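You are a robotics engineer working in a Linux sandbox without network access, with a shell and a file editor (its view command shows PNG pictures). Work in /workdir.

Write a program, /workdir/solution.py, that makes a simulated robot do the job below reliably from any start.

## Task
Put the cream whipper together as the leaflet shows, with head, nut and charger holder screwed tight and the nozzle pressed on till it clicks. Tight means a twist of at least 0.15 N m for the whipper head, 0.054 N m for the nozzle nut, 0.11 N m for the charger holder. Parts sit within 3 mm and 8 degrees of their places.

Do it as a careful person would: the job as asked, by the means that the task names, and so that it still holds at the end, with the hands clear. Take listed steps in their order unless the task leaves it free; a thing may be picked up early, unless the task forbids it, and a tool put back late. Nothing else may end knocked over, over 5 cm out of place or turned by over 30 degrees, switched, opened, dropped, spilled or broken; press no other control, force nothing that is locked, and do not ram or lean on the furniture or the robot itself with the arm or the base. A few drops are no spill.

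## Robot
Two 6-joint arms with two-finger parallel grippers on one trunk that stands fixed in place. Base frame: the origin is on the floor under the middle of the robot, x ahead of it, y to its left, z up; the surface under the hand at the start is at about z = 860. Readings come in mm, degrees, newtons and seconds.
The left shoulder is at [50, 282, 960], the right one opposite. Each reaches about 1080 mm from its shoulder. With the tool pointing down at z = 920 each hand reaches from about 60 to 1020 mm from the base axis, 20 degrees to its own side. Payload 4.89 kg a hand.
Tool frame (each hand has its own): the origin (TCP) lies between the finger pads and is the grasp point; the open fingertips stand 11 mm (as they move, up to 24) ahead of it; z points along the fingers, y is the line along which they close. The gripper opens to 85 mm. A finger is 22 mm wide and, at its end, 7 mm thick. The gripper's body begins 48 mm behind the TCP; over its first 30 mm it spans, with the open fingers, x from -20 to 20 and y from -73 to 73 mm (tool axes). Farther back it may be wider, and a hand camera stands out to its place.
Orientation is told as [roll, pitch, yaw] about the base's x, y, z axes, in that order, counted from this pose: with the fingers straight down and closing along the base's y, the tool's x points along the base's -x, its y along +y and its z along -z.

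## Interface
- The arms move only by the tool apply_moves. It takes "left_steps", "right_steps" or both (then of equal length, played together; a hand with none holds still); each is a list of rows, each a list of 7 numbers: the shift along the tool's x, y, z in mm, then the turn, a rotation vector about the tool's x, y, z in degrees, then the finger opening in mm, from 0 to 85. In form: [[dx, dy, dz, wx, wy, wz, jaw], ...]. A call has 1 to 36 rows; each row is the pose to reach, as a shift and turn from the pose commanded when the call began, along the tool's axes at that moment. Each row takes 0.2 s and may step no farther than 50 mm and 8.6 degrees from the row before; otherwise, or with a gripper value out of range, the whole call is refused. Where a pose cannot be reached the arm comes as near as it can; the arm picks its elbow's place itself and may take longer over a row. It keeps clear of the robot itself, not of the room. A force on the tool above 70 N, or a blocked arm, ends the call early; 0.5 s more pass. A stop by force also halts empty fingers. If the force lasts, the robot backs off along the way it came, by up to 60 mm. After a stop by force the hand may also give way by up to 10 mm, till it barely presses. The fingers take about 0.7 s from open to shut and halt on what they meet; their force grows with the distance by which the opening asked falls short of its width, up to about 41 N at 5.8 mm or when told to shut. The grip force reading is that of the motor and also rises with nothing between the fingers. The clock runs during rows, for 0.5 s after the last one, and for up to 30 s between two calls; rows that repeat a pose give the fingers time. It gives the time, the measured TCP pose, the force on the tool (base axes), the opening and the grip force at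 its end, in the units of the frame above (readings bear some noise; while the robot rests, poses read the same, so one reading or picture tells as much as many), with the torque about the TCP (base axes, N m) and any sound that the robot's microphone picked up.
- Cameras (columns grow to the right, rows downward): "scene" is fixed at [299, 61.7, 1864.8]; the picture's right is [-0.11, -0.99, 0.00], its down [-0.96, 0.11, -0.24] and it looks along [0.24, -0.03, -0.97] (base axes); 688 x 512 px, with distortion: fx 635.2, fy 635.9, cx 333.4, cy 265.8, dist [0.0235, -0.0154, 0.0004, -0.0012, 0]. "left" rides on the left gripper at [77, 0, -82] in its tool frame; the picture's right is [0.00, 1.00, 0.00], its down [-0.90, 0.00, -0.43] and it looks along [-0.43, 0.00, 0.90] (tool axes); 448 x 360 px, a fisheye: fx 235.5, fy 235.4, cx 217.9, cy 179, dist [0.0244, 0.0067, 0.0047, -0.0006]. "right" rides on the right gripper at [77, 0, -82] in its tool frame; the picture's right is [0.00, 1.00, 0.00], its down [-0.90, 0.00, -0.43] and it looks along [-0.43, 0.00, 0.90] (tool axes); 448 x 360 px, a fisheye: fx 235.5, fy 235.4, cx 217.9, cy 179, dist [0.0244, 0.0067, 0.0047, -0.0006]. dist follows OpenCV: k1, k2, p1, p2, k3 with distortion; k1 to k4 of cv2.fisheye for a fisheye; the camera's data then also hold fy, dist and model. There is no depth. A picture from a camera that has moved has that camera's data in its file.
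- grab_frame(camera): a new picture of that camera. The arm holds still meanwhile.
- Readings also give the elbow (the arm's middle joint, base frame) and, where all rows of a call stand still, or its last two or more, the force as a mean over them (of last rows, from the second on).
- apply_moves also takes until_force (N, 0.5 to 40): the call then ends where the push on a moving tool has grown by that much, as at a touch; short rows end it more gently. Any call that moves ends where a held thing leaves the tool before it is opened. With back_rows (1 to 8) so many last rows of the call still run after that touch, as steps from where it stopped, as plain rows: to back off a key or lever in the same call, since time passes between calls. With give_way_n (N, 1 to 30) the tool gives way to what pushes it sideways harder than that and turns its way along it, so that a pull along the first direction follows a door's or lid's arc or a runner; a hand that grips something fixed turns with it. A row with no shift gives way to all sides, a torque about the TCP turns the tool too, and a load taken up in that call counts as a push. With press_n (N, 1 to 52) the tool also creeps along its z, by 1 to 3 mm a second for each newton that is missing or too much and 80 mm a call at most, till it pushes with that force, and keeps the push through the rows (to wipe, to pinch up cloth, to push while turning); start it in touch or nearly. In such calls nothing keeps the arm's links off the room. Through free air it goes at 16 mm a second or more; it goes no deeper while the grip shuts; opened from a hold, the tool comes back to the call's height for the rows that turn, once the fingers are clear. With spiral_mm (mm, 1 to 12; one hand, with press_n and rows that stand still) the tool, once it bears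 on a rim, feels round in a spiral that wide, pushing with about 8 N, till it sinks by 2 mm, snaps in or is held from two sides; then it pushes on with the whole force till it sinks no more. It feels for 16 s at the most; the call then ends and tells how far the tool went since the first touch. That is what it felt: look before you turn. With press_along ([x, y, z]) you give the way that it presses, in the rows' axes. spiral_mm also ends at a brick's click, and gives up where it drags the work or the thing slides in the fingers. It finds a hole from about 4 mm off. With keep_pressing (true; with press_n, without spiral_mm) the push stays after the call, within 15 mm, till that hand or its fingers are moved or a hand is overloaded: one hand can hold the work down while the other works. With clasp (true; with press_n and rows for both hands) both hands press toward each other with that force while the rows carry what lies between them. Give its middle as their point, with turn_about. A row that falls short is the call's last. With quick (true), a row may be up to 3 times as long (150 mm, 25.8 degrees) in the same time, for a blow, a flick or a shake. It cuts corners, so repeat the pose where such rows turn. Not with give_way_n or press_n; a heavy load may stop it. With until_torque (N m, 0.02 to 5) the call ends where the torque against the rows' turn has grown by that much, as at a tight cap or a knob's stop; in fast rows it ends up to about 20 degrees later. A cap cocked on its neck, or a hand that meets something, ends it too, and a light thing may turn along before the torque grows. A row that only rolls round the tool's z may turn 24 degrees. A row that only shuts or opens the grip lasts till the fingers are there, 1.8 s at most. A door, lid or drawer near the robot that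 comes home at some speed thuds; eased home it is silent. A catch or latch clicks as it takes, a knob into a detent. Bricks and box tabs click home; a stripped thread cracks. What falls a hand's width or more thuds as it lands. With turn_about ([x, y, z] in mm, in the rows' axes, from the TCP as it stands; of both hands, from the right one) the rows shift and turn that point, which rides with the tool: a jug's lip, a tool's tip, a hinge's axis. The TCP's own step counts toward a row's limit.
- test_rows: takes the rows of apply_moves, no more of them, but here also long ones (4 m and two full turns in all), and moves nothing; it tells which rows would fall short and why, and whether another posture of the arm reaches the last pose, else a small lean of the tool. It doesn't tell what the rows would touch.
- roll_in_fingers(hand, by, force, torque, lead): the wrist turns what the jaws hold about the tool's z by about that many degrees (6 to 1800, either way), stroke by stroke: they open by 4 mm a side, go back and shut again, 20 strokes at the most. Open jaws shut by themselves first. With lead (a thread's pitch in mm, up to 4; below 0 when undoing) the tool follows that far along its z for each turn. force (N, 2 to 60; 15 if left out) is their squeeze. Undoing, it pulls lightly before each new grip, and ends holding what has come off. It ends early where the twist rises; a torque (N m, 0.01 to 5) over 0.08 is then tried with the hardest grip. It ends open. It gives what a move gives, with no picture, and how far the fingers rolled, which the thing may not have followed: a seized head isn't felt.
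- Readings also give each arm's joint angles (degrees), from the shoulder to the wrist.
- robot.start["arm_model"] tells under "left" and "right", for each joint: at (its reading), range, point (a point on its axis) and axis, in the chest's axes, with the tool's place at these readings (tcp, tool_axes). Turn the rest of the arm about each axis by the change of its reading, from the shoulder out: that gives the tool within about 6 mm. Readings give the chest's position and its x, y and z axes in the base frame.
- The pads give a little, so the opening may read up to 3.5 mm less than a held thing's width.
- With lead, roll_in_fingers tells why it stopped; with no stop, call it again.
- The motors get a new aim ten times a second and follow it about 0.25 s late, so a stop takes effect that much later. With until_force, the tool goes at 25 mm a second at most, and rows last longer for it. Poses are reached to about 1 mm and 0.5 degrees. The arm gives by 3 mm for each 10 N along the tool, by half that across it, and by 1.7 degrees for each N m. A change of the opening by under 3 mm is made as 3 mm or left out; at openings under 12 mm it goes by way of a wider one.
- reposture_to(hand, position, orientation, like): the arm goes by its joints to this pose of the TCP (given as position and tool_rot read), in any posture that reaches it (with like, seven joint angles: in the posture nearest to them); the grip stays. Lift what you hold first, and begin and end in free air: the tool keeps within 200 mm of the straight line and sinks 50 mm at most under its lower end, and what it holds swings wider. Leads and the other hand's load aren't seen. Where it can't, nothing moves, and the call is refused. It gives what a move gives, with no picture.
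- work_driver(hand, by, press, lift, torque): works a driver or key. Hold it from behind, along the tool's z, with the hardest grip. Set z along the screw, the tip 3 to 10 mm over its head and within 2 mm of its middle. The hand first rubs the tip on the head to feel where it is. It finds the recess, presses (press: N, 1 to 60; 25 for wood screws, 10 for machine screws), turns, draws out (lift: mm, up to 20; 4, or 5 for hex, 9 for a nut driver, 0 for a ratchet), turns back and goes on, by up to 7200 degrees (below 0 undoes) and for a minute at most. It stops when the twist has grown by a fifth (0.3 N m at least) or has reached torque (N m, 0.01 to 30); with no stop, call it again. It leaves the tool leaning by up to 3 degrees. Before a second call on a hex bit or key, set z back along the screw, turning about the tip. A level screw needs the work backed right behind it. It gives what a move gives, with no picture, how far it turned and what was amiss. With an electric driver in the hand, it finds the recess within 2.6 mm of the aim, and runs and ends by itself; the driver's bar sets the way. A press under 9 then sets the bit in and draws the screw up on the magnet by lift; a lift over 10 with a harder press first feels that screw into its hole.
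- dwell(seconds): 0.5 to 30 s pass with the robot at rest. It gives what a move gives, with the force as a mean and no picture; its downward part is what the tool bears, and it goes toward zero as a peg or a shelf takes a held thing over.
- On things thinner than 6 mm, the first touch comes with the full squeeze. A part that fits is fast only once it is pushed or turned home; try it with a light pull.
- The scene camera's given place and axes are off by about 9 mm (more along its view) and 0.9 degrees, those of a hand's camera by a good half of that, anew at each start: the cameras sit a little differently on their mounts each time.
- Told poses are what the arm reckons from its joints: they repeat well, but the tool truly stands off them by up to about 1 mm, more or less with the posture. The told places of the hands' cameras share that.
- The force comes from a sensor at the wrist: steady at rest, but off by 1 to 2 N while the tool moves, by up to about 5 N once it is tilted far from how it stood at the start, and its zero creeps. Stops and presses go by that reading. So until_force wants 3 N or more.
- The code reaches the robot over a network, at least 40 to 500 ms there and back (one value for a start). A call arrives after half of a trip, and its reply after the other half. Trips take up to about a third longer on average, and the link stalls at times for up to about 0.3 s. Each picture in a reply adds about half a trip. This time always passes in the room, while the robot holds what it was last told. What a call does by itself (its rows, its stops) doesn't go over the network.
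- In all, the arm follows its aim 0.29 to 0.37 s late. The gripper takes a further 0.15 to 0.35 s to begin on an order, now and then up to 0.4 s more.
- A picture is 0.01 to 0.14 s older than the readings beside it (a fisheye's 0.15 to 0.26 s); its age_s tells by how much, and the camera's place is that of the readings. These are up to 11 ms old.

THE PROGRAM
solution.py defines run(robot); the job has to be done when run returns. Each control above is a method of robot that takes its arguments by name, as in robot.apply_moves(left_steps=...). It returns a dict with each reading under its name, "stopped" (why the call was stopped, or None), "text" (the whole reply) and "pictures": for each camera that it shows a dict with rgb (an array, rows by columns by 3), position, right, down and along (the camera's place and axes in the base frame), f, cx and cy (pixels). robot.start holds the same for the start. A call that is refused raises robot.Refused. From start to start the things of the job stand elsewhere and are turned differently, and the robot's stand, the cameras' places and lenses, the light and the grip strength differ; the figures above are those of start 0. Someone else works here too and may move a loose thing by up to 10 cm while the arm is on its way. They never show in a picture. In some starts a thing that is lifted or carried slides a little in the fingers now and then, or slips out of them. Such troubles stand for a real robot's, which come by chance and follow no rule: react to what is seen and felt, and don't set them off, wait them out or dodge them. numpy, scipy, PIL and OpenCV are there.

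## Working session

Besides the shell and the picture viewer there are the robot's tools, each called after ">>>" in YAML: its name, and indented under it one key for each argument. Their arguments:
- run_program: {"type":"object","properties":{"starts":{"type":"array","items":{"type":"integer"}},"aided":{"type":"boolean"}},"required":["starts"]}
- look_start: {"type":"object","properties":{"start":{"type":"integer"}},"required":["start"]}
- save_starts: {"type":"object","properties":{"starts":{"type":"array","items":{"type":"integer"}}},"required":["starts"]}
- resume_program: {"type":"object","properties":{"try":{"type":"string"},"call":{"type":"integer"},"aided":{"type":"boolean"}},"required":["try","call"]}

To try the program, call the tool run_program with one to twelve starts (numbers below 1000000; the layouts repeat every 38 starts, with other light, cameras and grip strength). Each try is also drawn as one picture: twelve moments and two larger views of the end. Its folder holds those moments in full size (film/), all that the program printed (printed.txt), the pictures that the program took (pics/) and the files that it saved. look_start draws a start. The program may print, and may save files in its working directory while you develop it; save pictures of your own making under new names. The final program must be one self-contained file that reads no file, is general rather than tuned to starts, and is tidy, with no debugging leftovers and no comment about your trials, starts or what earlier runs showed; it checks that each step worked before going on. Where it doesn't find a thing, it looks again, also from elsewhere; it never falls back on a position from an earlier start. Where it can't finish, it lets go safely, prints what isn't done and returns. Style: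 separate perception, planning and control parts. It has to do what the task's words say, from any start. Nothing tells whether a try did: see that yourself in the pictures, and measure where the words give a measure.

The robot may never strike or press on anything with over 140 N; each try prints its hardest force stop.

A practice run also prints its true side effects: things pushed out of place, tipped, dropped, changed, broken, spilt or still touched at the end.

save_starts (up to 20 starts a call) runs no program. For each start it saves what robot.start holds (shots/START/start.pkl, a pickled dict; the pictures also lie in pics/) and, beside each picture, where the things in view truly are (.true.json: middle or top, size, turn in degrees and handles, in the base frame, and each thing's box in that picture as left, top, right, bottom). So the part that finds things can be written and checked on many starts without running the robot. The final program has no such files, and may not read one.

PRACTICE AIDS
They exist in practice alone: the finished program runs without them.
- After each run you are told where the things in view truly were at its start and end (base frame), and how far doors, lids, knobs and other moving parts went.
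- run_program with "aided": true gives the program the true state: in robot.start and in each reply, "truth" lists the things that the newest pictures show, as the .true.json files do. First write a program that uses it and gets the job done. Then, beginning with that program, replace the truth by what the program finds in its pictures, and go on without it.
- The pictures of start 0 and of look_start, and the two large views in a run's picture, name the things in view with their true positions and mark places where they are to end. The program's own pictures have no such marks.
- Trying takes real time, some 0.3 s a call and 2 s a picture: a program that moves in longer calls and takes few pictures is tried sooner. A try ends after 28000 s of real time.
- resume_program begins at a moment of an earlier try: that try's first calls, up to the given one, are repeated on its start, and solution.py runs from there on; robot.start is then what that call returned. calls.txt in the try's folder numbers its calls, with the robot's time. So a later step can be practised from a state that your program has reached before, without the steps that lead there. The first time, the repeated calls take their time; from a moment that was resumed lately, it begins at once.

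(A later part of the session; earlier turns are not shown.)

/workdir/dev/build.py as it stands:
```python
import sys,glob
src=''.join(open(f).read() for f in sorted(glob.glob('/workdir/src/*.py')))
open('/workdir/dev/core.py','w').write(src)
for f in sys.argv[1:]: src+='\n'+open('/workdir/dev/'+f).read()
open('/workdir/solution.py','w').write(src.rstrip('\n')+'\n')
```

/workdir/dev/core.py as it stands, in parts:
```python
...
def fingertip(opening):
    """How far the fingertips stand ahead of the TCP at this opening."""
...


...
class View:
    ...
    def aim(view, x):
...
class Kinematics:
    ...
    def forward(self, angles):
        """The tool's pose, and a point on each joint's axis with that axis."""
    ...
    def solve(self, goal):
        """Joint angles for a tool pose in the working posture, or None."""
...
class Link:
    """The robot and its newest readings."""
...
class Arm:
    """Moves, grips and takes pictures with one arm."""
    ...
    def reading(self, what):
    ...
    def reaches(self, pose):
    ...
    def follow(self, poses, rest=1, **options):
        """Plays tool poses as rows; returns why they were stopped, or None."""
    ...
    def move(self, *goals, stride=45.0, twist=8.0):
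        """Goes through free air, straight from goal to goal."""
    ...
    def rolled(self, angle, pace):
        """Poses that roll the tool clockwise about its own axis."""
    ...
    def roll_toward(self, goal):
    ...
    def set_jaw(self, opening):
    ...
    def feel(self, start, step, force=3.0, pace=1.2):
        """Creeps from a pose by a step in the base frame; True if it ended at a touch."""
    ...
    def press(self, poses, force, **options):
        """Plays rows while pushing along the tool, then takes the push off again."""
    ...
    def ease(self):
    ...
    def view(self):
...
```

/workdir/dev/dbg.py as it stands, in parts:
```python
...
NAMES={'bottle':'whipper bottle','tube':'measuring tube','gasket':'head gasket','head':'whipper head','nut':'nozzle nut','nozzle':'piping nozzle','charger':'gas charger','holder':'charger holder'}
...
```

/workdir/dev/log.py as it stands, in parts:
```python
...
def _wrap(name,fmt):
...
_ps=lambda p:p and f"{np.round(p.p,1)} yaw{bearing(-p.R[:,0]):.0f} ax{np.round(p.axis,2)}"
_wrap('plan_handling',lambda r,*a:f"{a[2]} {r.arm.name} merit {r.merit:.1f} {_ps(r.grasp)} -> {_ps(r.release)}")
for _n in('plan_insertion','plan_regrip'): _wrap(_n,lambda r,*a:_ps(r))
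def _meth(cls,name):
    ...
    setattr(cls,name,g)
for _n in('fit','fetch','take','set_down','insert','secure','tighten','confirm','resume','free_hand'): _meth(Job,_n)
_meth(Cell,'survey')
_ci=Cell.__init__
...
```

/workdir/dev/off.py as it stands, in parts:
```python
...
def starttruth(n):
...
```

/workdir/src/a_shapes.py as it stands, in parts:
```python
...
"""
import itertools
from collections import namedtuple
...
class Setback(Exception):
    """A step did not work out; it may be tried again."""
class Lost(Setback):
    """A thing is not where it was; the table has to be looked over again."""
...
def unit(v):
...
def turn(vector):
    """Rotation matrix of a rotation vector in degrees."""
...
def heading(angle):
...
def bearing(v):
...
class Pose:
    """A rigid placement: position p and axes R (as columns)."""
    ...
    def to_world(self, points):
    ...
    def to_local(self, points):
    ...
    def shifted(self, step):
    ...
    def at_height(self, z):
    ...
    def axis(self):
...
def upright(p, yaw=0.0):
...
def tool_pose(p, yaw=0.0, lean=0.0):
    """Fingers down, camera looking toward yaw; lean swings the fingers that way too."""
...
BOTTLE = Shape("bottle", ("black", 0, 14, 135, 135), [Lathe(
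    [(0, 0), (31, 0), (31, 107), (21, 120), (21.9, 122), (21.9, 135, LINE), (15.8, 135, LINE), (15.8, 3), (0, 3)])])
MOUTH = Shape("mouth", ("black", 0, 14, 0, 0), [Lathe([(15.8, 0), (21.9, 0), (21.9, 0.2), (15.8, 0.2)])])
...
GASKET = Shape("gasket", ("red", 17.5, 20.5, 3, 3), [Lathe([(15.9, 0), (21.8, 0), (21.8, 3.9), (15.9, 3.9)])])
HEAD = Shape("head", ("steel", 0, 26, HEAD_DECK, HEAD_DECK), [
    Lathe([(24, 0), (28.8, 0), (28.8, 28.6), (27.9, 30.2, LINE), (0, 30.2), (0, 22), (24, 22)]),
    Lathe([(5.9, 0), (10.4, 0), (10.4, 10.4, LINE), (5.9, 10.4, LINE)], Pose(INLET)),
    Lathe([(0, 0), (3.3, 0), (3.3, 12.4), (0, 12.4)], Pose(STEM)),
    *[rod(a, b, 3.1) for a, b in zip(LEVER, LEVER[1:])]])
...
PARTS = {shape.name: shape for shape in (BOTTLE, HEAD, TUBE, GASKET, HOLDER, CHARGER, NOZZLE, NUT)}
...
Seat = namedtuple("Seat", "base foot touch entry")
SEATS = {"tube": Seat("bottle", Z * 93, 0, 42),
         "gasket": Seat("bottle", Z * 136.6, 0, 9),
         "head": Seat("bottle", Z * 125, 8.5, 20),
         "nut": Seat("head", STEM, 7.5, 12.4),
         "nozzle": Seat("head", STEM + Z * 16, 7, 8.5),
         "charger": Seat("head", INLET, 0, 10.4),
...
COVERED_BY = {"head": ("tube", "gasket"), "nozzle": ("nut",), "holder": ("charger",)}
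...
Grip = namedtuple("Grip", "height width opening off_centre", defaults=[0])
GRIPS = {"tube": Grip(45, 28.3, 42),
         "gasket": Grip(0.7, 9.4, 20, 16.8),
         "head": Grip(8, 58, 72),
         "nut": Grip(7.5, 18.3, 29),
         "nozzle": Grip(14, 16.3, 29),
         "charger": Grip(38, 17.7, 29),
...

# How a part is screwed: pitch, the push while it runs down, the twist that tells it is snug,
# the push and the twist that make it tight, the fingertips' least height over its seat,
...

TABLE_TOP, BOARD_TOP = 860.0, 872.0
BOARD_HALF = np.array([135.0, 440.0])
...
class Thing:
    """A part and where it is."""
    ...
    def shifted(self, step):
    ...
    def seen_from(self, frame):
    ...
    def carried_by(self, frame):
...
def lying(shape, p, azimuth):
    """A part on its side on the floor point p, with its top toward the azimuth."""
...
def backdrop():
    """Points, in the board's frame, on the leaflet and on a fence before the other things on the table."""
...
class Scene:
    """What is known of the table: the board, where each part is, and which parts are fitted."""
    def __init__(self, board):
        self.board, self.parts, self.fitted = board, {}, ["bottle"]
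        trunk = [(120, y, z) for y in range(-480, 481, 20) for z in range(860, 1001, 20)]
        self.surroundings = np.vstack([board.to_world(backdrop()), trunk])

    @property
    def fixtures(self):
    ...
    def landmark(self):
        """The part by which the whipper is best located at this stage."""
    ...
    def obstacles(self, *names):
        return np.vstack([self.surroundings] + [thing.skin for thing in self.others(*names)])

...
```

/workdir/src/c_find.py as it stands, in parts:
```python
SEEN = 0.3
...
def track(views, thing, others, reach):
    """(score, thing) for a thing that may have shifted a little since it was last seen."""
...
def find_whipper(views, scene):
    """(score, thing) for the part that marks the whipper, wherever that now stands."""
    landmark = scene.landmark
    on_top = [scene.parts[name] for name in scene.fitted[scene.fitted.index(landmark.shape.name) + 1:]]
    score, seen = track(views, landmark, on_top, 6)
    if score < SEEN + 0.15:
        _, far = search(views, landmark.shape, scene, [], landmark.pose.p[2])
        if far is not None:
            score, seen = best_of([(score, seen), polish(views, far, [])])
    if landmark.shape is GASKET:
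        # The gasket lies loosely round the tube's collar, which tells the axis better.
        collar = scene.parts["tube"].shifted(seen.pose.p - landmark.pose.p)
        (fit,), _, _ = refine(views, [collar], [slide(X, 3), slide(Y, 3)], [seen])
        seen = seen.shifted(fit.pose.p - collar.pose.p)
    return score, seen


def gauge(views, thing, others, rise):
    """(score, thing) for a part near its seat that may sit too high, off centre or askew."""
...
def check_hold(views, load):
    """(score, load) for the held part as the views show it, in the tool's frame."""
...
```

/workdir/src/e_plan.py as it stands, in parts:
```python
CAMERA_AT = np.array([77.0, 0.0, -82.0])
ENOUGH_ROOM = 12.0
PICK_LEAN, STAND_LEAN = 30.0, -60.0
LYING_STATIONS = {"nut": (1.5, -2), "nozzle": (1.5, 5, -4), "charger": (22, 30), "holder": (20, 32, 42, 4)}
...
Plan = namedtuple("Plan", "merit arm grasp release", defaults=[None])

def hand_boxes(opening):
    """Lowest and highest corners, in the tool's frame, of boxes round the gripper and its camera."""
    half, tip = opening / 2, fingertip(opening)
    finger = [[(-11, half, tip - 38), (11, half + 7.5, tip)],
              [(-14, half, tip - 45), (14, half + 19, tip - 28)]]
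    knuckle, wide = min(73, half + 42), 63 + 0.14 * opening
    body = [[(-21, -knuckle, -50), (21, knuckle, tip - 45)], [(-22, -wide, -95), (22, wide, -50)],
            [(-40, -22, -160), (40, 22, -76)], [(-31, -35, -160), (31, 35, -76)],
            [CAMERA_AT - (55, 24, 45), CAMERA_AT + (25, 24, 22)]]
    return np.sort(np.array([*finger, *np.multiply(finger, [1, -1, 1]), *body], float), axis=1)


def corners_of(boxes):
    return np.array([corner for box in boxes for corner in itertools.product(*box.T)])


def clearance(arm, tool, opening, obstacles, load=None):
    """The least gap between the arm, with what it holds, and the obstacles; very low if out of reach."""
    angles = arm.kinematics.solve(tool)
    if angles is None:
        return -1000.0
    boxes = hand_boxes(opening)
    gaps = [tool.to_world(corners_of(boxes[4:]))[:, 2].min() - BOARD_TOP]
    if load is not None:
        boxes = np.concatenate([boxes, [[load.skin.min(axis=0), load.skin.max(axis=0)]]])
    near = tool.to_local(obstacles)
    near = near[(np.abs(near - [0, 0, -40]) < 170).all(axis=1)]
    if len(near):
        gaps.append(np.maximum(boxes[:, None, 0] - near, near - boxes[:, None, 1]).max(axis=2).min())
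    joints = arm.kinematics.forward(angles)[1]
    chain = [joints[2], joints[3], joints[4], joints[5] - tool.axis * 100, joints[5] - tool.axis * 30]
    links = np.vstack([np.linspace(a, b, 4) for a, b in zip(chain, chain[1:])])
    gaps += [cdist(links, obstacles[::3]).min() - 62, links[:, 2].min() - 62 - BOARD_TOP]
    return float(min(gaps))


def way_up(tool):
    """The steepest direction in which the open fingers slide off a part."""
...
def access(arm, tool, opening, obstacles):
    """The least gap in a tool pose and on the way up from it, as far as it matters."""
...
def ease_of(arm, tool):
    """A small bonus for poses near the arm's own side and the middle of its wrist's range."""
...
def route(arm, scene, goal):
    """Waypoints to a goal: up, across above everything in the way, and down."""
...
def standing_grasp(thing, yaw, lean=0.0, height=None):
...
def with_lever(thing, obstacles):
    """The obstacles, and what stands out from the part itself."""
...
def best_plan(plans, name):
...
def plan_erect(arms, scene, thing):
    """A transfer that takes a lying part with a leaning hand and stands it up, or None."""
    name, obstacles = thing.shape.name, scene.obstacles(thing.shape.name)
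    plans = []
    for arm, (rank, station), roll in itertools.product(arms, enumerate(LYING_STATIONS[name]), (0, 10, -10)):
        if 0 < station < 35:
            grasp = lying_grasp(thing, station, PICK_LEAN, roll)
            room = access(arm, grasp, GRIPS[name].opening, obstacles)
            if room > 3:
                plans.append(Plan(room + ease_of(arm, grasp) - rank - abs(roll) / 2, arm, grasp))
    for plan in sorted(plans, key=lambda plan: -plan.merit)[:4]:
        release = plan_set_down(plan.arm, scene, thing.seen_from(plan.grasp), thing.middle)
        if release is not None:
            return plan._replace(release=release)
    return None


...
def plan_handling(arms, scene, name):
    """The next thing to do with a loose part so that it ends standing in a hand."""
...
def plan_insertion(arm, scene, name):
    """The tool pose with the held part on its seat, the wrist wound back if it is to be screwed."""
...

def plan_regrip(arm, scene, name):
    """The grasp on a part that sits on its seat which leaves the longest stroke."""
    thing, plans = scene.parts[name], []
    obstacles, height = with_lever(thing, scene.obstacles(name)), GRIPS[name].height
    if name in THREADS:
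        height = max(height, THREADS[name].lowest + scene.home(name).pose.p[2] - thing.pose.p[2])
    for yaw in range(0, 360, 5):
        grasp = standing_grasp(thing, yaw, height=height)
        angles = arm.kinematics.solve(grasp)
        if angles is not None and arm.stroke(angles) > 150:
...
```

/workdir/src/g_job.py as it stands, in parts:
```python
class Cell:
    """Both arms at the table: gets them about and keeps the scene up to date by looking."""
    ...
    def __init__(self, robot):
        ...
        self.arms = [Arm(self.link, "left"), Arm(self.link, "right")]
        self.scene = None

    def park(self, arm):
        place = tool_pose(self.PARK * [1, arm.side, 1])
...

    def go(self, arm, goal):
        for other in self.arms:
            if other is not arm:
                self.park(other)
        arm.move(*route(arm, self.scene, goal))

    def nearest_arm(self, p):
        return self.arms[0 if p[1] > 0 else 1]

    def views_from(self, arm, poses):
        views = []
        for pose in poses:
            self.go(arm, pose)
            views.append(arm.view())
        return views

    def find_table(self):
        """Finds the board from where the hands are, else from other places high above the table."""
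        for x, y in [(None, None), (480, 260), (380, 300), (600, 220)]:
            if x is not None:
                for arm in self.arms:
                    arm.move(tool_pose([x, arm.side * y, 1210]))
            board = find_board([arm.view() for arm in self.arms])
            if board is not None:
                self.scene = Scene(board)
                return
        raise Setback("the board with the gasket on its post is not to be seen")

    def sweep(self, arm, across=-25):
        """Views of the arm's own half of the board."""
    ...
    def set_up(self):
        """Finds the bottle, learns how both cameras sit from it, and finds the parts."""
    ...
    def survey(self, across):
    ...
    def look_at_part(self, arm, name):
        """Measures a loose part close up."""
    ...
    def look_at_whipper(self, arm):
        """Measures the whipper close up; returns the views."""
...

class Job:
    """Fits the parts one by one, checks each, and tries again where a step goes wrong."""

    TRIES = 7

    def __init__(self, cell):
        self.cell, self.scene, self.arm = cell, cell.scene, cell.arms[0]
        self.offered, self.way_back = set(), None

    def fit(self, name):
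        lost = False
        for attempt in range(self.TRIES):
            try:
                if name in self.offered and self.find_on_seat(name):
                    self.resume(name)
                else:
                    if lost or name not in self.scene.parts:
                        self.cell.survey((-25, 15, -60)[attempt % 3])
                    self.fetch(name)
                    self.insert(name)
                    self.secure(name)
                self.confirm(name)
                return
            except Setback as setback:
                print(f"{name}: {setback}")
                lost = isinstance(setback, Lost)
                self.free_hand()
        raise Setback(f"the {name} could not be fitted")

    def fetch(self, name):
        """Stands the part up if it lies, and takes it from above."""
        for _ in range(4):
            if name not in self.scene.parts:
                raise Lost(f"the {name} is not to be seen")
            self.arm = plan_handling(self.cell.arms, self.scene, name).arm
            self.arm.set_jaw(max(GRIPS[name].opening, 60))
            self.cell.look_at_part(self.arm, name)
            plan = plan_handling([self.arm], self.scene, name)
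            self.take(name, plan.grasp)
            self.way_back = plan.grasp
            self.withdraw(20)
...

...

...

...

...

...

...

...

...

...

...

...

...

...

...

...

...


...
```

```bash
cd /workdir && cp -r src /tmp/src_old && python3 - <<'E'
def sub(p,old,new):
    s=open(p).read(); assert s.count(old)==1,(p,old,s.count(old)); open(p,'w').write(s.replace(old,new))
def between(p,a,b,new):
    s=open(p).read(); i=s.index(a); j=s.index(b,i) if b else len(s); open(p,'w').write(s[:i]+new+s[j:])
open('dev/ed.py','w').write('''def sub(p,old,new):
    p='/workdir/src/'+p if '/' not in p else p
    s=open(p).read(); assert s.count(old)==1,(p,old,s.count(old)); open(p,'w').write(s.replace(old,new))
def between(p,a,b,new):
    p='/workdir/src/'+p if '/' not in p else p
    s=open(p).read(); i=s.index(a); j=s.index(b,i) if b else len(s); open(p,'w').write(s[:i]+new+s[j:])
''')
p='src/a_shapes.py'
between(p,'# How a part is screwed','TABLE_TOP,','''# How a part is screwed: pitch, the push while it runs down, the twists that tell it is snug
# and tight, the fingertips' least height over its seat, and the lift that clears its
# neighbours when the hand turns back.
Thread = namedtuple("Thread", "pitch press snug tight lowest lift")
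THREADS = {"head": Thread(3, 12, 0.12, 0.26, 8, 42),
           "nut": Thread(1, 5, 0.07, 0.115, 11.5, 6),
           "holder": Thread(2, 10, 0.12, 0.19, 57, 3)}

''')
sub(p,'"nut": Grip(7.5, 18.3, 29)','"nut": Grip(5.5, 18.3, 29)')
sub(p,'"head": Seat("bottle", Z * 125, 8.5, 20)','"head": Seat("bottle", Z * 125, 7.5, 20)')
sub(p,'''        self.surroundings = np.vstack([board.to_world(backdrop()), trunk])
''','''        self.surroundings = np.vstack([board.to_world(backdrop()), trunk])
        self.steadying_arm = np.zeros((0, 3))
''')
sub(p,'np.vstack([self.surroundings] +','np.vstack([self.surroundings, self.steadying_arm] +')
p='src/c_find.py'
between(p,'    if landmark.shape is GASKET:','    return score, seen','')
p='src/e_plan.py'
between(p,'def hand_boxes','def corners_of','''def hand_boxes(opening):
    """Lowest and highest corners, in the tool's frame, of boxes round the gripper and its camera."""
    half, tip, wide = opening / 2, fingertip(opening), 63 + 0.14 * opening
    finger = [[(-11, half, tip - 38), (11, half + 7.5, tip)], [(-14, half, tip - 45), (14, half + 19, tip - 28)]]
    knuckle = [[(-21, half / 2, -50), (21, min(73, half + 42), tip - 45)]]
    body = [[(-22, -wide, -95), (22, wide, -49)], [(-40, -22, -160), (40, 22, -76)],
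            [(-31, -35, -160), (31, 35, -76)], [CAMERA_AT - (55, 24, 45), CAMERA_AT + (25, 24, 22)]]
    boxes = [np.multiply(pair, [1, side, 1]) for pair in (finger, knuckle) for side in (1, -1)] + [body]
    return np.sort(np.concatenate(boxes), axis=1)


''')
between(p,'def clearance','    angles = arm','''def spine(arm, angles):
    """Points along the middle of the arm, from the elbow to the gripper."""
    tool, joints, _ = arm.kinematics.forward(angles)
    chain = [joints[2], joints[3], joints[4], joints[5] - tool.axis * 100, joints[5] - tool.axis * 30]
    return np.vstack([np.linspace(a, b, int(np.linalg.norm(b - a) / 50) + 2) for a, b in zip(chain, chain[1:])])


def arm_skin(arm, tool, opening):
    """Points on the arm and its hand in a tool pose."""
    hand = [list(itertools.product(*(np.linspace(low, high, int((high - low) / 10) + 2) for low, high in box.T)))
            for box in hand_boxes(opening)]
    ball = LINK_RADIUS * unit(list(itertools.product((-1, -0.3, 0.3, 1), repeat=3)))
    return np.vstack([tool.to_world(np.vstack(hand)), *(spine(arm, arm.kinematics.solve(tool))[:, None] + ball)])


def clearance(arm, tool, opening, obstacles, load=None):
    """The least gap between the arm, with what it holds, and the obstacles; very low if out of reach."""
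''')
between(p,'    joints = arm.kinematics.forward(angles)[1]','    return float(min(gaps))','''    links = spine(arm, angles)
    gaps += [cdist(links, obstacles[::3]).min() - LINK_RADIUS, links[:, 2].min() - LINK_RADIUS - BOARD_TOP]
''')
sub(p,'ENOUGH_ROOM = 12.0\nPICK_LEAN, STAND_LEAN = 30.0, -60.0','LINK_RADIUS = 62.0\nENOUGH_ROOM = 12.0\nPICK_LEAN = 30.0')
sub(p,'''        if 0 < station < 35:
''','''        if 0 < station < 35 and not (roll and name == "nut"):
''')
between(p,'def plan_regrip',None,'''def plan_regrip(arm, scene, name, wanted=360.0, extra=()):
    """A grasp on a part that sits on its seat, with as much of the wanted stroke left as can be."""
    thing, plans = scene.parts[name], []
    obstacles, height = np.vstack([with_lever(thing, scene.obstacles(name)), *extra]), GRIPS[name].height
    if name in THREADS:
        height = max(height, THREADS[name].lowest + scene.home(name).pose.p[2] - thing.pose.p[2])
    for yaw in range(0, 360, 6):
        grasp = standing_grasp(thing, yaw, height=height)
        angles = arm.kinematics.solve(grasp)
        if angles is not None and arm.stroke(angles) > min(wanted, 150):
            swept = [grasp] if wanted > 90 else [grasp @ Pose(R=turn(Z * wanted * k / 2)) for k in range(3)]
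            room = min(clearance(arm, pose.shifted(Z * 4), GRIPS[name].opening, obstacles) for pose in swept)
            plans.append(Plan(min(room, 9) + min(arm.stroke(angles), wanted) / 60 - abs(angles[5]) / 500, arm, grasp))
    return best_plan(plans, name)


def plan_steadying(arms, scene, name):
    """A grasp on the bottle from the side that leaves the other hand room to tighten a part, or None."""
    bottle, plans = scene.parts["bottle"], []
    obstacles, loose = scene.obstacles("bottle"), scene.obstacles(*scene.fitted, name)
    for arm, (lean, height), yaw in itertools.product(arms, ((58, 88), (66, 92), (60, 70)), range(0, 360, 12)):
        grasp = tool_pose(bottle.pose.p + Z * height, yaw, lean) @ Pose(-Z * 7)
        if arm.reaches(grasp):
            before = grasp.shifted(-heading(yaw) * 62)
            room = min(clearance(arm, grasp, 85, obstacles) + 4, access(arm, before, 85, obstacles),
                       clearance(arm, grasp.shifted(-heading(yaw) * 30), 85, obstacles))
            if room > 7:
                spare = min(25, *(clearance(arm, pose, 85, loose) for pose in (grasp, before)))
                slack = min(arm.kinematics.slack(grasp), 40)
                plans.append(Plan(room + spare / 3 + slack / 8 - 3 * arm.side * heading(yaw)[1], arm, grasp, before))
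    for plan in sorted(plans, key=lambda plan: -plan.merit)[:30]:
        other, skin = next(arm for arm in arms if arm is not plan.arm), arm_skin(plan.arm, plan.grasp, 62)
        with contextlib.suppress(Setback):
            regrip = plan_regrip(other, scene, name, LAST_STROKE, [skin])
            if regrip.merit > 1 and access(other, regrip.grasp, GRIPS[name].opening, skin) > 6:
                return plan
    return None


def plan_fingering(arm, scene, name, tips, opening, turns=(0,)):
    """Upright tool poses with the fingertips at a point, turned against each other by the given angles."""
    obstacles, plans = scene.obstacles(name, "bottle", "tube"), []
    for yaw in range(0, 360, 15):
        poses = [tool_pose(tips + Z * fingertip(opening), yaw + angle) for angle in turns]
        plans.append(Plan(min(access(arm, pose, opening, obstacles) + ease_of(arm, pose) for pose in poses), arm, poses))
    return best_plan(plans, name).grasp

''')
sub(p,'PICK_LEAN = 30.0','PICK_LEAN = 30.0\nLAST_STROKE = 50.0')
sub('src/a_shapes.py','import itertools','import contextlib\nimport itertools')
p='src/g_job.py'
sub(p,'''        self.scene = None

''','''        self.scene, self.steadying = None, None

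''')
between(p,'    def go(','    def views_from','''    def go(self, arm, goal):
        for other in self.arms:
            if other is not arm and self.steadying is None:
                self.park(other)
        arm.move(*route(arm, self.scene, goal))

    def other(self, arm):
        return self.arms[arm is self.arms[0]]

    def steady(self, plan):
        """Holds the bottle from the side."""
        arm = plan.arm
        arm.set_jaw(85)
        self.go(arm, plan.release)
        self.steadying, self.scene.steadying_arm = plan, arm_skin(arm, plan.grasp, 2 * BOTTLE.radius)
        if arm.feel(plan.release, plan.grasp.p - plan.release.p, force=8, pace=5):
            raise Setback("the fingers met something on the way to the bottle")
        if abs(arm.set_jaw(0) - 2 * BOTTLE.radius) > 4:
            raise Setback("the jaws did not close on the bottle")

    def release_bottle(self):
        plan = self.steadying
        if plan is not None:
            self.park(self.other(plan.arm))
            self.steadying, self.scene.steadying_arm = None, np.zeros((0, 3))
            plan.arm.set_jaw(85)
            plan.arm.move(plan.release, stride=15)

''')
between(p,'class Job:',None,'''class Job:
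    """Fits the parts one by one, checks each, and tries again where a step goes wrong."""

    TRIES = 8

    def __init__(self, cell):
        self.cell, self.scene, self.arm = cell, cell.scene, cell.arms[0]
        self.on_seat, self.way_back = None, None

    def fit(self, name):
        lost = False
        for attempt in range(self.TRIES):
            try:
                if lost or (name not in self.scene.parts and name != self.on_seat):
                    self.cell.survey((-25, 15, -60)[attempt % 3])
                if name != self.on_seat:
                    self.fetch(name)
                    self.insert(name)
                    self.secure(name)
                self.finish(name)
                return
            except Setback as setback:
                print(f"{name}: {setback}")
                lost = isinstance(setback, Lost)
                self.free_hands()
        raise Setback(f"the {name} could not be fitted")

    def fetch(self, name):
        """Stands the part up if it lies, and takes it from above."""
        for _ in range(5):
            if name not in self.scene.parts:
                raise Lost(f"the {name} is not to be seen")
            self.arm = plan_handling(self.cell.arms, self.scene, name).arm
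            self.arm.set_jaw(max(GRIPS[name].opening, 60))
            self.cell.look_at_part(self.arm, name)
            plan = plan_handling([self.arm], self.scene, name)
            self.hover(name, plan.grasp)
            self.check_still_there(name)
            self.take(name, plan.grasp)
            self.way_back = plan.grasp
            self.withdraw(20)
            if plan.release is None:
                return
            self.set_down(plan.release)
        raise Setback(f"the {name} does not come to stand")

    def hover(self, name, grasp):
        """Brings the open fingers to just above a part."""
        opening, top = GRIPS[name].opening, self.scene.parts[name].skin[:, 2].max()
        self.arm.set_jaw(opening)
        self.cell.go(self.arm, grasp.shifted(way_up(grasp) * (top + 14 - grasp.to_world(Z * fingertip(opening))[2])))

    def check_still_there(self, name):
        thing = self.scene.parts[name]
        score, seen = track([self.arm.view()], thing, self.scene.others(name), 6)
        shift = np.abs((seen.middle - thing.middle) @ self.arm.pose.R)
        if score < SEEN - 0.08:
            raise Lost(f"the {name} is not under the fingers")
        if shift[1] > 3.5 or shift[0] > 2.5 + 0.05 * thing.shape.height:
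            self.scene.parts[name] = seen
            raise Setback(f"the {name} has shifted")

    def descend(self, grasp):
        arm, up = self.arm, way_up(grasp)
        drop = up * ((arm.aim.p - grasp.p) @ up)
        if arm.feel(grasp.shifted(drop), -drop, force=6, pace=4):
            raise Setback("the fingers met something on the way down")

    def take(self, name, grasp):
        """Closes the jaws on a part from just above; returns the torque sensor's zero."""
        arm, grip = self.arm, GRIPS[name]
        self.descend(grasp)
        zero = arm.reading("ft_torque")[2]
        if abs(arm.set_jaw(0) - grip.width) > 2.5:
            raise Setback(f"the jaws did not close on the {name} as they should")
        load = self.scene.parts.pop(name).seen_from(arm.pose)
        between_pads = load.pose.to_world(Z * load.pose.to_local(Z * 16)[2])
        arm.load = load.shifted(-Y * (between_pads[1] + grip.off_centre))
        return zero

    def let_go(self, opening=None):
        """Opens the jaws and enters the part in the scene where it was held."""
        arm, name = self.arm, self.arm.load.shape.name
        self.scene.parts[name], arm.load, self.way_back = arm.load.carried_by(arm.pose), None, None
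        arm.ease()
        arm.set_jaw(opening or GRIPS[name].opening)

    def withdraw(self, height):
        arm = self.arm
        arm.follow([arm.aim.shifted(way_up(arm.aim) * height * share) for share in (0.1, 0.3, 0.6, 1)])

    def set_down(self, release):
        arm, name = self.arm, self.arm.load.shape.name
        self.cell.go(arm, release.shifted(Z * 16))
        self.check_width()
        arm.feel(release.shifted(Z * 16), -Z * 21)
        self.let_go()
        self.withdraw(self.scene.parts[name].skin[:, 2].max() - BOARD_TOP + 15)

    def check_width(self):
        name = self.arm.load.shape.name
        if self.arm.opening < GRIPS[name].width - 3.5:
            self.arm.load = None
            raise Lost(f"the {name} has slipped out")

    def insert(self, name):
        """Carries the held part to its seat and lowers it until it bears."""
        arm, seat = self.arm, SEATS[name]
        views = self.cell.look_at_whipper(arm)
        self.check_width()
        score, load = check_hold(views, arm.load)
        seated = plan_insertion(arm, self.scene, name)
        self.cell.go(arm, seated.shifted(Z * (seat.entry + 12)))
        self.on_seat = name
        self.check_width()
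        check_hold([arm.view()], arm.load)
        if name == "gasket":
            arm.feel(arm.aim, -Z * 12)
        else:
            self.find_hole(name, seated.shifted(Z * seat.touch))
        self.way_back = None

    def find_hole(self, name, bearing_pose):
        """Lowers the held part; where it lands on a rim, lifts it a little and tries close by."""
        arm, top = self.arm, self.arm.aim.p[2]
        nearby = [radius * heading(angle + 25 * radius) for radius in (1.2, 2.4) for angle in range(0, 360, 60)]
        for shift in [np.zeros(3)] + nearby:
            start = bearing_pose.shifted(shift).at_height(top)
            if shift.any():
                arm.follow([arm.aim.at_height(top), start])
            touched = arm.feel(start, Z * (bearing_pose.p[2] - 5 - top))
            self.check_width()
            high, top = arm.pose.p[2] - bearing_pose.p[2], arm.pose.p[2] + 3
            if not touched or high < -2.5:
                break
            if high < 2.2:
                return
        raise Setback(f"the {name} does not go onto its seat")

    def secure(self, name):
        """Sends the held part home from where it bears on its seat, and lets it go."""
        if name in THREADS:
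            self.run_down(name)
        else:
            if name == "nozzle":
                self.push_till_click((28, 36, 43))
            self.let_go(16 if name == "gasket" else None)
        self.withdraw(25)
        if name == "gasket":
            self.square_up()

    def run_down(self, name):
        """Screws the held part down, stroke by stroke, till it is snug."""
        arm, thread, home = self.arm, THREADS[name], self.scene.home(name).pose.p
        gap = arm.load.carried_by(arm.pose).pose.p[2] - home[2]
        while True:
            stroke = arm.stroke(arm.angles)
            snug = arm.press(arm.rolled(stroke - 2, 12), thread.press, until_torque=thread.snug)
            self.check_width()
            gap -= thread.pitch * (stroke - arm.stroke(arm.angles)) / 360
            self.let_go()
            self.scene.parts[name] = Thing(PARTS[name], upright(home + Z * max(gap, 0), self.scene.parts[name].pose.yaw))
            self.withdraw(thread.lift)
            if snug or gap < -2:
                return
            grasp = plan_regrip(arm, self.scene, name).grasp
            arm.roll_toward(grasp)
            self.take(name, grasp)

    def push_till_click(self, forces):
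        for force in forces:
            self.arm.press([self.arm.aim] * 6, force)
            if "snap" in self.cell.link.readings["text"]:
                return

    def square_up(self):
        """Centres the gasket and the tube on the bottle's neck by two pinches across each other."""
        arm, width = self.arm, 2 * MOUTH.radius
        neck = self.scene.parts["bottle"].pose.p + Z * (BOTTLE.height - 6)
        first, second = plan_fingering(arm, self.scene, "gasket", neck, width, (0, -90))
        arm.set_jaw(75)
        self.cell.go(arm, first.shifted(Z * 28))
        self.descend(first)
        for pose in (first, second):
            arm.roll_toward(pose)
            arm.set_jaw(width - 3)
            arm.set_jaw(width + 14)
        self.withdraw(30)

    def touch_top(self, name):
        """Feels with shut fingertips how much too high a part sits on its seat; None if it isn't there."""
        arm, top = self.arm, self.scene.home(name).pose.p + Z * PARTS[name].height
        (pose,), rise = plan_fingering(arm, self.scene, name, top, 0), SEATS[name].entry + 5
        arm.set_jaw(0)
        self.cell.go(arm, pose.shifted(Z * rise))
        return arm.pose.p[2] - pose.p[2] if arm.feel(pose.shifted(Z * rise), -Z * (rise + 5)) else None

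    def inspect(self, name):
        """The part as it sits on the whipper, or None if it isn't there."""
        scene, home = self.scene, self.scene.home(name)
        scene.parts[name] = Thing(home.shape, upright(home.pose.p, scene.parts.get(name, home).pose.yaw))
        scene.fitted.append(name)
        try:
            self.arm.set_jaw(70)
            views = self.cell.look_at_whipper(self.arm)
        except Lost:
            if scene.landmark.shape.name == name:
                return None
            raise
        finally:
            scene.fitted.pop()
        if name == "nut":
            high = self.touch_top(name)
            self.withdraw(20)
            return None if high is None else scene.parts[name].shifted(Z * high)
        others = [scene.parts[other] for other in scene.fitted[1:] if other not in COVERED_BY.get(name, ())]
        score, seen = gauge(views, scene.parts[name], others, min(SEATS[name].entry, 14))
        return seen if score > SEEN else None

    def finish(self, name):
        """Checks that a part sits as it should, and makes it tight if it is screwed."""
        scene, seen = self.scene, self.inspect(name)
        if seen is None:
            self.on_seat = None
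            del scene.parts[name]
            raise Lost(f"the {name} is not on the whipper")
        if np.linalg.norm(seen.middle - scene.home(name).middle) > 2.6 or seen.pose.axis[2] < np.cos(np.radians(6)):
            scene.parts[name] = seen
            self.mend(name)
            raise Setback(f"the {name} did not sit right")
        if name in THREADS:
            self.tighten(name)
        scene.parts[name] = Thing(PARTS[name], upright(scene.home(name).pose.p, scene.parts[name].pose.yaw))
        scene.fitted.append(name)

    def mend(self, name):
        if name == "gasket":
            self.square_up()
        elif name == "nozzle":
            if self.touch_top(name) is not None:
                self.push_till_click((40, 52))
                self.arm.ease()
        else:
            grasp = plan_regrip(self.arm, self.scene, name).grasp
            self.hover(name, grasp)
            self.take(name, grasp)
            if name not in THREADS:
                self.withdraw(SEATS[name].entry + 10)
                self.insert(name)
            self.secure(name)

    def tighten(self, name):
        """Twists a snug part in small steps till it is tight, while the other hand holds the bottle.

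        Where that hand finds no room, a push from above has to keep the bottle from turning.
        """
        cell, plan = self.cell, plan_steadying(self.cell.arms, self.scene, name)
        if plan is not None:
            cell.steady(plan)
            self.arm = cell.other(plan.arm)
        arm, grasp = self.arm, plan_regrip(self.arm, self.scene, name, LAST_STROKE).grasp
        self.hover(name, grasp)
        zero = self.take(name, grasp)
        for _ in range(int(LAST_STROKE / 2)):
            arm.press(arm.rolled(2, 2), 16 if plan is None else 5)
            if arm.twist - zero > THREADS[name].tight:
                self.free_hands()
                return
        raise Setback(f"the {name} does not come tight")

    def free_hands(self):
        """Puts back what the hand holds, or leaves it on its seat, and draws the hands away."""
        arm = self.arm
        if arm.load is not None and self.way_back is not None:
            self.withdraw(SEATS[arm.load.shape.name].entry + 10)
            self.set_down(self.way_back)
            self.on_seat = None
            return
        if arm.load is not None:
            self.let_go()
        elif arm.jaw < 10 and arm.opening > 2:
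            arm.set_jaw(arm.opening + 12)
        self.withdraw(45)
        self.cell.release_bottle()


def run(robot):
    cell = Cell(robot)
    try:
        cell.find_table()
        cell.set_up()
        job = Job(cell)
        for name in SEATS:
            job.fit(name)
    except Setback as setback:
        print(setback)
    for arm in cell.arms:
        cell.park(arm)
''')
p='dev/log.py'
sub(p,"for _n in('plan_insertion','plan_regrip'): _wrap(_n,lambda r,*a:_ps(r))","_wrap('plan_insertion',lambda r,*a:_ps(r))\nfor _n in('plan_steadying','plan_regrip'): _wrap(_n,lambda r,*a:r and f'{r.arm.name} {r.merit:.1f} {_ps(r.grasp)}')")
sub(p,"'confirm','resume','free_hand'","'finish','mend','square_up','touch_top','free_hands'")
sub(p,"_meth(Cell,'survey')","for _n in('survey','steady'): _meth(Cell,_n)")
E
python3 dev/build.py dbg.py log.py
cat >> dev/rv.py <<'E'
class FakeRobot:
    def __init__(s,n): s.start=pickle.load(open(f'/workdir/shots/{n%38}/start.pkl','rb'))
def getarms(n=0):
    l=Link(FakeRobot(n)); return [Arm(l,'left'),Arm(l,'right')]
def ps(p): return p and f"{np.round(p.p,1)} yaw{bearing(-p.R[:,0]):.0f} ax{np.round(p.axis,2)}"
def truescene(n,rng=None):
    T=starttruth(n); rng=rng or np.random.default_rng(n); b=T['dairy board']; s=Scene(upright([*b['centre'][:2],872],b['yaw']+90))
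    for k,N in NAMES.items():
        if N not in T: continue
        t=T[N]; p=np.array([*t['centre'][:2],872. if t['centre'][2]-PARTS[k].height/2>866 or k in('nut','nozzle','holder') else 860])
        if k in('nut','nozzle','holder'): s.parts[k]=lying(PARTS[k],p,rng.uniform(0,360))
        elif k=='head': s.parts[k]=Thing(HEAD,upright(p-8*heading(t['yaw']+90),t['yaw']))
        else: s.parts[k]=Thing(PARTS[k],upright(p+Z*18*(k=='gasket')))
    return s
E
cat > /tmp/t.py <<'E'
exec(open('/workdir/dev/rv.py').read())
for n in range(20):
    arms=getarms(n); s=truescene(n); rng=np.random.default_rng(n); out=[]
    for name in SEATS:
        h=s.home(name); s.parts[name]=Thing(h.shape,upright(h.pose.p,rng.uniform(0,360)))
        if name in THREADS:
            t=time.time(); p=plan_steadying(arms,s,name); out.append(f"{name}: "+(f"{p.arm.name[0]} {p.merit:.0f} z{p.grasp.p[2]:.0f} yaw{bearing(p.grasp.axis):.0f} j{p.arm.kinematics.solve(p.grasp).round()}" if p else 'NONE')+f" {time.time()-t:.0f}s")
        s.fitted.append(name)
    print(n,s.parts['bottle'].pose.p[:2],*out,sep=' | ')
E
python3 /tmp/t.py
```

```text
0 | [648. -42.] | head: l 25 z946 yaw-60 j[ 16.  35. 109. 195.  53. -26.] 4s | nut: l 25 z946 yaw-60 j[ 16.  35. 109. 195.  53. -26.] 4s | holder: l 25 z946 yaw-60 j[ 16.  35. 109. 195.  53. -26.] 4s
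1 | [510. -42.] | head: l 23 z946 yaw-36 j[ 33.  28. 127. 215.  87.  -2.] 4s | nut: l 23 z946 yaw-36 j[ 33.  28. 127. 215.  87.  -2.] 4s | holder: r 24 z967 yaw60 j[  8.  23. 137. 214.  44. -28.] 5sTraceback (most recent call last):
  File "/tmp/t.py", line 3, in <module>
    arms=getarms(n); s=truescene(n); rng=np.random.default_rng(n); out=[]
                       ~~~~~~~~~^^^
  File "<string>", line 19, in truescene
KeyError: 'dairy board'
```

```bash
cd /workdir && sed -i "s/b=T\['dairy board'\]; s=Scene(upright(\[\*b\['centre'\]\[:2\],872\],b\['yaw'\]+90))/s=Scene(find_board(startviews(n)))/" dev/rv.py && python3 /tmp/t.py && python3 -c "
exec(open('/workdir/dev/rv.py').read()); print(getarms()[0].kinematics.limits.T)"
```

```text
0 | [648. -42.] | head: l 25 z946 yaw-60 j[ 16.  35. 109. 195.  53. -26.] 4s | nut: l 25 z946 yaw-60 j[ 16.  35. 109. 195.  53. -26.] 4s | holder: l 25 z946 yaw-60 j[ 16.  35. 109. 195.  53. -26.] 4s
1 | [510. -42.] | head: l 23 z946 yaw-36 j[ 33.  28. 127. 215.  87.  -2.] 3s | nut: l 23 z946 yaw-36 j[ 33.  28. 127. 215.  87.  -2.] 4s | holder: r 24 z967 yaw60 j[  8.  23. 137. 214.  44. -28.] 4s
2 | [502. 137.] | head: r 23 z946 yaw24 j[ 48.  35. 112. 204. 110.  12.] 4s | nut: r 23 z946 yaw24 j[ 48.  35. 112. 204. 110.  12.] 4s | holder: r 25 z967 yaw72 j[ 27.  33. 116. 207.  50. -22.] 4s
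3 | [535.  13.] | head: r 24 z967 yaw24 j[ 34.  29. 126. 221.  99.   4.] 5s | nut: l 24 z967 yaw-48 j[ 17.  26. 132. 221.  62. -14.] 4s | holder: r 25 z967 yaw60 j[ 15.  27. 128. 213.  50. -22.] 4s
4 | [581. 209.] | head: r 25 z946 yaw72 j[ 31.  42.  96. 190.  55. -24.] 3s | nut: r 25 z946 yaw72 j[ 31.  42.  96. 190.  55. -24.] 3s | holder: r 25 z967 yaw60 j[ 34.  42.  99. 204.  66. -11.] 4s
5 | [447. -64.] | head: l 24 z967 yaw-48 j[ 33.  26. 133. 225.  77.  -6.] 3s | nut: l 24 z967 yaw-48 j[ 33.  26. 133. 225.  77.  -6.] 3s | holder: l 24 z967 yaw-48 j[ 33.  26. 133. 225.  77.  -6.] 4s
6 | [528.  40.] | head: r 24 z946 yaw48 j[ 25.  28. 127. 212.  70. -12.] 4s | nut: r 24 z946 yaw60 j[ 20.  27. 126. 206.  56. -23.] 4s | holder: r 24 z946 yaw60 j[ 20.  27. 126. 206.  56. -23.] 4s
7 | [525.  98.] | head: l 23 z946 yaw-120 j[   0.   24.  100.   83.   41. -139.] 4s | nut: r 24 z946 yaw84 j[ 20.  30. 115. 182.  39. -46.] 4s | holder: r 26 z967 yaw60 j[ 26.  32. 120. 213.  59. -15.] 4s
8 | [524.  65.] | head: r 24 z946 yaw36 j[ 34.  30. 123. 213.  88.  -1.] 4s | nut: r 24 z946 yaw36 j[ 34.  30. 123. 213.  88.  -1.] 4s | holder: r 25 z967 yaw60 j[ 22.  30. 124. 214.  56. -17.] 4s
9 | [565. 118.] | head: l 24 z946 yaw-120 j[  -2.   28.   93.   79.   43. -141.] 4s | nut: l 24 z967 yaw-120 j[  -3.   29.   90.   68.   40. -148.] 4s | holder: r 25 z967 yaw60 j[ 26.  35. 113. 209.  59. -15.] 4s
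10 | [641. -40.] | head: r 24 z967 yaw24 j[ 21.  32. 120. 218.  87.  -1.] 3s | nut: r 24 z967 yaw24 j[ 21.  32. 120. 218.  87.  -1.] 4s | holder: l 25 z967 yaw-60 j[ 15.  36. 111. 204.  50. -22.] 4s
11 | [429.  54.] | head: l 23 z946 yaw-132 j[   8.   20.  105.   81.   44. -144.] 4s | nut: l 24 z967 yaw-120 j[   4.   15.  112.   82.   35. -140.] 3s | holder: l 24 z967 yaw-120 j[   4.   15.  112.   82.   35. -140.] 4s
12 | [448.  20.] | head: l 23 z946 yaw-120 j[   9.   18.  111.   97.   36. -128.] 4s | nut: l 23 z967 yaw-120 j[   8.   18.  108.   86.   32. -135.] 3s | holder: r 24 z967 yaw60 j[ 20.  23. 138. 222.  54. -19.] 4s
13 | [548.  16.] | head: l 24 z946 yaw-60 j[ 12.  25. 129. 203.  50. -29.] 5s | nut: l 25 z967 yaw-60 j[ 11.  26. 129. 211.  46. -25.] 4s | holder: l 25 z967 yaw-60 j[ 11.  26. 129. 211.  46. -25.] 4s
14 | [ 581. -101.] | head: l 24 z946 yaw-60 j[ 24.  34. 112. 201.  60. -20.] 4s | nut: l 24 z946 yaw-60 j[ 24.  34. 112. 201.  60. -20.] 4s | holder: l 26 z967 yaw-60 j[ 24.  35. 113. 209.  57. -17.] 4s
15 | [ 399. -164.] | head: l 25 z946 yaw-72 j[ 38.  29. 123. 207.  61. -19.] 4s | nut: l 26 z967 yaw-72 j[ 37.  30. 124. 215.  58. -16.] 3s | holder: l 26 z967 yaw-72 j[ 37.  30. 124. 215.  58. -16.] 3s
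16 | [ 586. -121.] | head: l 25 z946 yaw-72 j[ 23.  36. 107. 191.  49. -30.] 4s | nut: l 25 z946 yaw-72 j[ 23.  36. 107. 191.  49. -30.] 4s | holder: l 25 z946 yaw-72 j[ 23.  36. 107. 191.  49. -30.] 4s
17 | [401. 169.] | head: l 24 z946 yaw-108 j[ -13.    2.  128.   89.   42. -140.] 3s | nut: l 24 z946 yaw-108 j[ -13.    2.  128.   89.   42. -140.] 3s | holder: r 26 z967 yaw60 j[ 43.  31. 123. 219.  74.  -7.] 3s
18 | [385.  31.] | head: l 23 z967 yaw-132 j[  10.   17.  108.   75.   39. -147.] 3s | nut: l 23 z967 yaw-132 j[  10.   17.  108.   75.   39. -147.] 3s | holder: r 23 z967 yaw84 j[ 16.  18. 141. 198.  32. -45.] 3s
19 | [412.  90.] | head: l 24 z967 yaw-120 j[  -0.   12.  115.   79.   38. -145.] 4s | nut: r 24 z967 yaw60 j[ 33.  26. 133. 223.  65. -12.] 3s | holder: r 24 z967 yaw60 j[ 33.  26. 133. 223.  65. -12.] 4s
[[-170.  -95.    2.  -66. -170. -175.]
 [ 170.  112.  164.  273.  170.  175.]]
```

>>> run_program:
  starts: [39,41,42,43]
  aided: true

```text
start 39: the program ran to its end; ended at 707 s after 299 calls; force stops 0; side effects: none; picture: runs/029_start39/film.png
truly, at the start (base frame, mm): whipper bottle middle [510.0, -42.0, 939.0], turned 153.0 degrees; measuring tube middle [409.0, -238.0, 898.0], turned -52.0 degrees; head gasket middle [406.0, 120.0, 892.0], turned -92.0 degrees; gas charger middle [360.0, -294.0, 904.0], turned 168.0 degrees; whipper head middle [525.0, -163.0, 894.0], turned -88.0 degrees; nozzle nut middle [409.0, -316.0, 881.0], turned -16.0 degrees; piping nozzle middle [321.0, -26.0, 880.0], turned 61.0 degrees; charger holder middle [545.0, -315.0, 886.0], turned 40.0 degrees; dairy board middle [448.0, -102.0, 875.0], turned -92.0 degrees
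truly, at the end (base frame, mm): whipper bottle middle [512.0, -41.0, 939.0], turned 151.0 degrees; measuring tube middle [512.0, -41.0, 991.0], turned -40.0 degrees; head gasket middle [511.0, -41.0, 1011.0], turned -86.0 degrees; gas charger middle [360.0, -293.0, 904.0], turned 168.0 degrees; whipper head middle [520.0, -41.0, 1019.0], turned -92.0 degrees; nozzle nut middle [360.0, -191.0, 881.0], turned 47.0 degrees; piping nozzle middle [323.0, -27.0, 880.0], turned -25.0 degrees; charger holder middle [548.0, -314.0, 886.0], turned 25.0 degrees; raclette cheese slice middle [392.0, 501.0, 868.0]; cheese plate middle [430.0, 499.0, 864.0], turned 88.0 degrees; raclette cheese slice middle [468.0, 498.0, 868.0]; raclette pan middle [575.0, 465.0, 871.0], turned -2.0 degrees; fondue warmer heat dial middle [467.0, 697.0, 890.0], turned to 0.0 degrees (shut 0.0, open 90.0); walnut middle [620.0, -453.0, 880.0], turned 95.0 degrees; walnut middle [618.0, -414.0, 879.0], turned 141.0 degrees; walnut middle [622.0, -492.0, 880.0], turned 110.0 degrees
truly, parts that move: fondue warmer heat dial turns from 0 (shut) to 90 (open) degrees: 0 at the start, 0 to 0 on the way, 0 at the end
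nut: the nut does not come to stand
nut: the right arm was held up: stopped in row 13 (right hand): the held thing left the tool; the commanded pose is now the measured one
the nut has slipped out
END 299 706.6 head

start 41: the program ran to its end; ended at 154 s after 72 calls; force stops 0; side effects: none; picture: runs/029_start41/film.png
truly, at the start (base frame, mm): whipper bottle middle [535.0, 13.0, 939.0], turned -157.0 degrees; measuring tube middle [414.0, 48.0, 898.0], turned -131.0 degrees; head gasket middle [492.0, 187.0, 892.0], turned -100.0 degrees; gas charger middle [535.0, -227.0, 904.0], turned -178.0 degrees; whipper head middle [594.0, 225.0, 894.0], turned 10.0 degrees; nozzle nut middle [404.0, -117.0, 881.0], turned -143.0 degrees; piping nozzle middle [471.0, -177.0, 880.0], turned 63.0 degrees; charger holder middle [554.0, -320.0, 886.0], turned 177.0 degrees; juice glass middle [737.0, 192.0, 903.0], turned 80.0 degrees; juice glass middle [755.0, 291.0, 903.0], turned 80.0 degrees; dairy board middle [501.0, -39.0, 875.0], turned -100.0 degrees
truly, at the end (base frame, mm): whipper bottle middle [535.0, 13.0, 939.0], turned -157.0 degrees; measuring tube middle [536.0, 13.0, 991.0], turned -132.0 degrees; head gasket middle [549.0, 85.0, 874.0], turned -69.0 degrees; gas charger middle [535.0, -227.0, 904.0], turned -178.0 degrees; whipper head middle [594.0, 225.0, 894.0], turned 10.0 degrees; nozzle nut middle [407.0, -120.0, 881.0], turned -53.0 degrees; piping nozzle middle [472.0, -178.0, 880.0], turned -25.0 degrees; charger holder middle [552.0, -315.0, 886.0], turned 105.0 degrees; raclette cheese slice middle [533.0, 565.0, 868.0]; cheese plate middle [570.0, 559.0, 864.0], turned 80.0 degrees; walnut middle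 [617.0, -450.0, 880.0], turned 102.0 degrees; walnut middle [621.0, -411.0, 880.0], turned 86.0 degrees; walnut middle [625.0, -372.0, 879.0], turned 133.0 degrees; raclette cheese slice middle [608.0, 552.0, 868.0]
gasket: the left arm was held up: stopped in row 12 (left hand): the held thing left the tool; the commanded pose is now the measured one
the gasket has slipped out
END 72 154.2 tube

start 42: the program ran to its end; ended at 1075 s after 448 calls; force stops 0; side effects: none; picture: runs/029_start42/film.png
truly, at the start (base frame, mm): whipper bottle middle [581.0, 209.0, 939.0], turned 98.0 degrees; measuring tube middle [414.0, 261.0, 898.0], turned 26.0 degrees; head gasket middle [438.0, 355.0, 892.0], turned -82.0 degrees; gas charger middle [359.0, 273.0, 892.0], turned -53.0 degrees; whipper head middle [518.0, 381.0, 894.0], turned 49.0 degrees; nozzle nut middle [426.0, 38.0, 881.0], turned 83.0 degrees; piping nozzle middle [471.0, 18.0, 880.0], turned 50.0 degrees; charger holder middle [486.0, -124.0, 886.0], turned 71.0 degrees; juice glass middle [654.0, 538.0, 903.0], turned 98.0 degrees; juice glass middle [668.0, 439.0, 903.0], turned 98.0 degrees; raclette cheese slice middle [431.0, 738.0, 868.0]; raclette cheese slice middle [356.0, 727.0, 868.0]; cheese plate middle [393.0, 733.0, 864.0], turned 98.0 degrees; raclette pan middle [542.0, 725.0, 871.0], turned 8.0 degrees
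truly, at the end (base frame, mm): whipper bottle middle [580.0, 207.0, 939.0], turned 16.0 degrees; whipper head middle [586.0, 212.0, 1019.0], turned -53.0 degrees; nozzle nut middle [570.0, 220.0, 1040.0], turned -179.0 degrees; piping nozzle middle [570.0, 220.0, 1062.0], turned 0.0 degrees; charger holder middle [588.0, 196.0, 1065.0], turned 161.0 degrees
nut: the left arm was held up: stopped in row 4 (left hand): the held thing left the tool; the commanded pose is now the measured one
END 448 1075.4 holder

start 43: the program ran to its end; ended at 196 s after 76 calls; force stops 0; side effects: cw gasket on the floor; picture: runs/029_start43/film.png
truly, at the start (base frame, mm): whipper bottle middle [447.0, -64.0, 939.0], turned -29.0 degrees; measuring tube middle [309.0, -28.0, 898.0], turned 9.0 degrees; head gasket middle [385.0, 122.0, 892.0], turned -93.0 degrees; gas charger middle [385.0, -259.0, 904.0], turned -42.0 degrees; whipper head middle [468.0, 93.0, 894.0], turned -75.0 degrees; nozzle nut middle [303.0, -77.0, 881.0], turned -179.0 degrees; piping nozzle middle [471.0, -366.0, 880.0], turned 33.0 degrees; charger holder middle [501.0, -169.0, 886.0], turned 60.0 degrees; walnut middle [591.0, -415.0, 879.0], turned 140.0 degrees; dairy board middle [424.0, -101.0, 875.0], turned -93.0 degrees; walnut middle [592.0, -454.0, 880.0], turned 94.0 degrees; juice glass middle [627.0, 160.0, 903.0], turned 87.0 degrees; walnut middle [642.0, -412.0, 880.0], turned 119.0 degrees; leaflet middle [665.0, -113.0, 993.0], turned -93.0 degrees; walnut middle [593.0, -493.0, 880.0], turned 109.0 degrees
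truly, at the end (base frame, mm): whipper bottle middle [447.0, -64.0, 939.0], turned -29.0 degrees; measuring tube middle [446.0, -64.0, 991.0], turned -6.0 degrees; head gasket middle [256.0, -3.0, 2.0], turned -14.0 degrees; gas charger middle [385.0, -259.0, 904.0], turned -42.0 degrees; whipper head middle [468.0, 93.0, 894.0], turned -75.0 degrees; nozzle nut middle [302.0, -73.0, 881.0], turned 92.0 degrees; piping nozzle middle [473.0, -368.0, 880.0], turned -56.0 degrees; charger holder middle [505.0, -165.0, 886.0], turned 42.0 degrees; raclette cheese slice middle [376.0, 503.0, 868.0]; cheese plate middle [414.0, 501.0, 864.0], turned 87.0 degrees; raclette cheese slice middle [452.0, 499.0, 868.0]; raclette pan middle [558.0, 465.0, 871.0], turned -3.0 degrees; walnut middle [592.0, -454.0, 880.0], turned 94.0 degrees; walnut middle [591.0, -415.0, 879.0], turned 140.0 degrees; fondue warmer heat dial middle [453.0, 698.0, 890.0], turned to 0.0 degrees (shut 0.0, open 90.0); walnut middle [593.0, -493.0, 880.0], turned 109.0 degrees
truly, parts that move: fondue warmer heat dial turns from 0 (shut) to 90 (open) degrees: 0 at the start, 0 to 0 on the way, 0 at the end
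gasket: the left arm was held up: stopped in row 12 (left hand): the held thing left the tool; the commanded pose is now the measured one
the gasket has slipped out
END 76 195.9 tube
```

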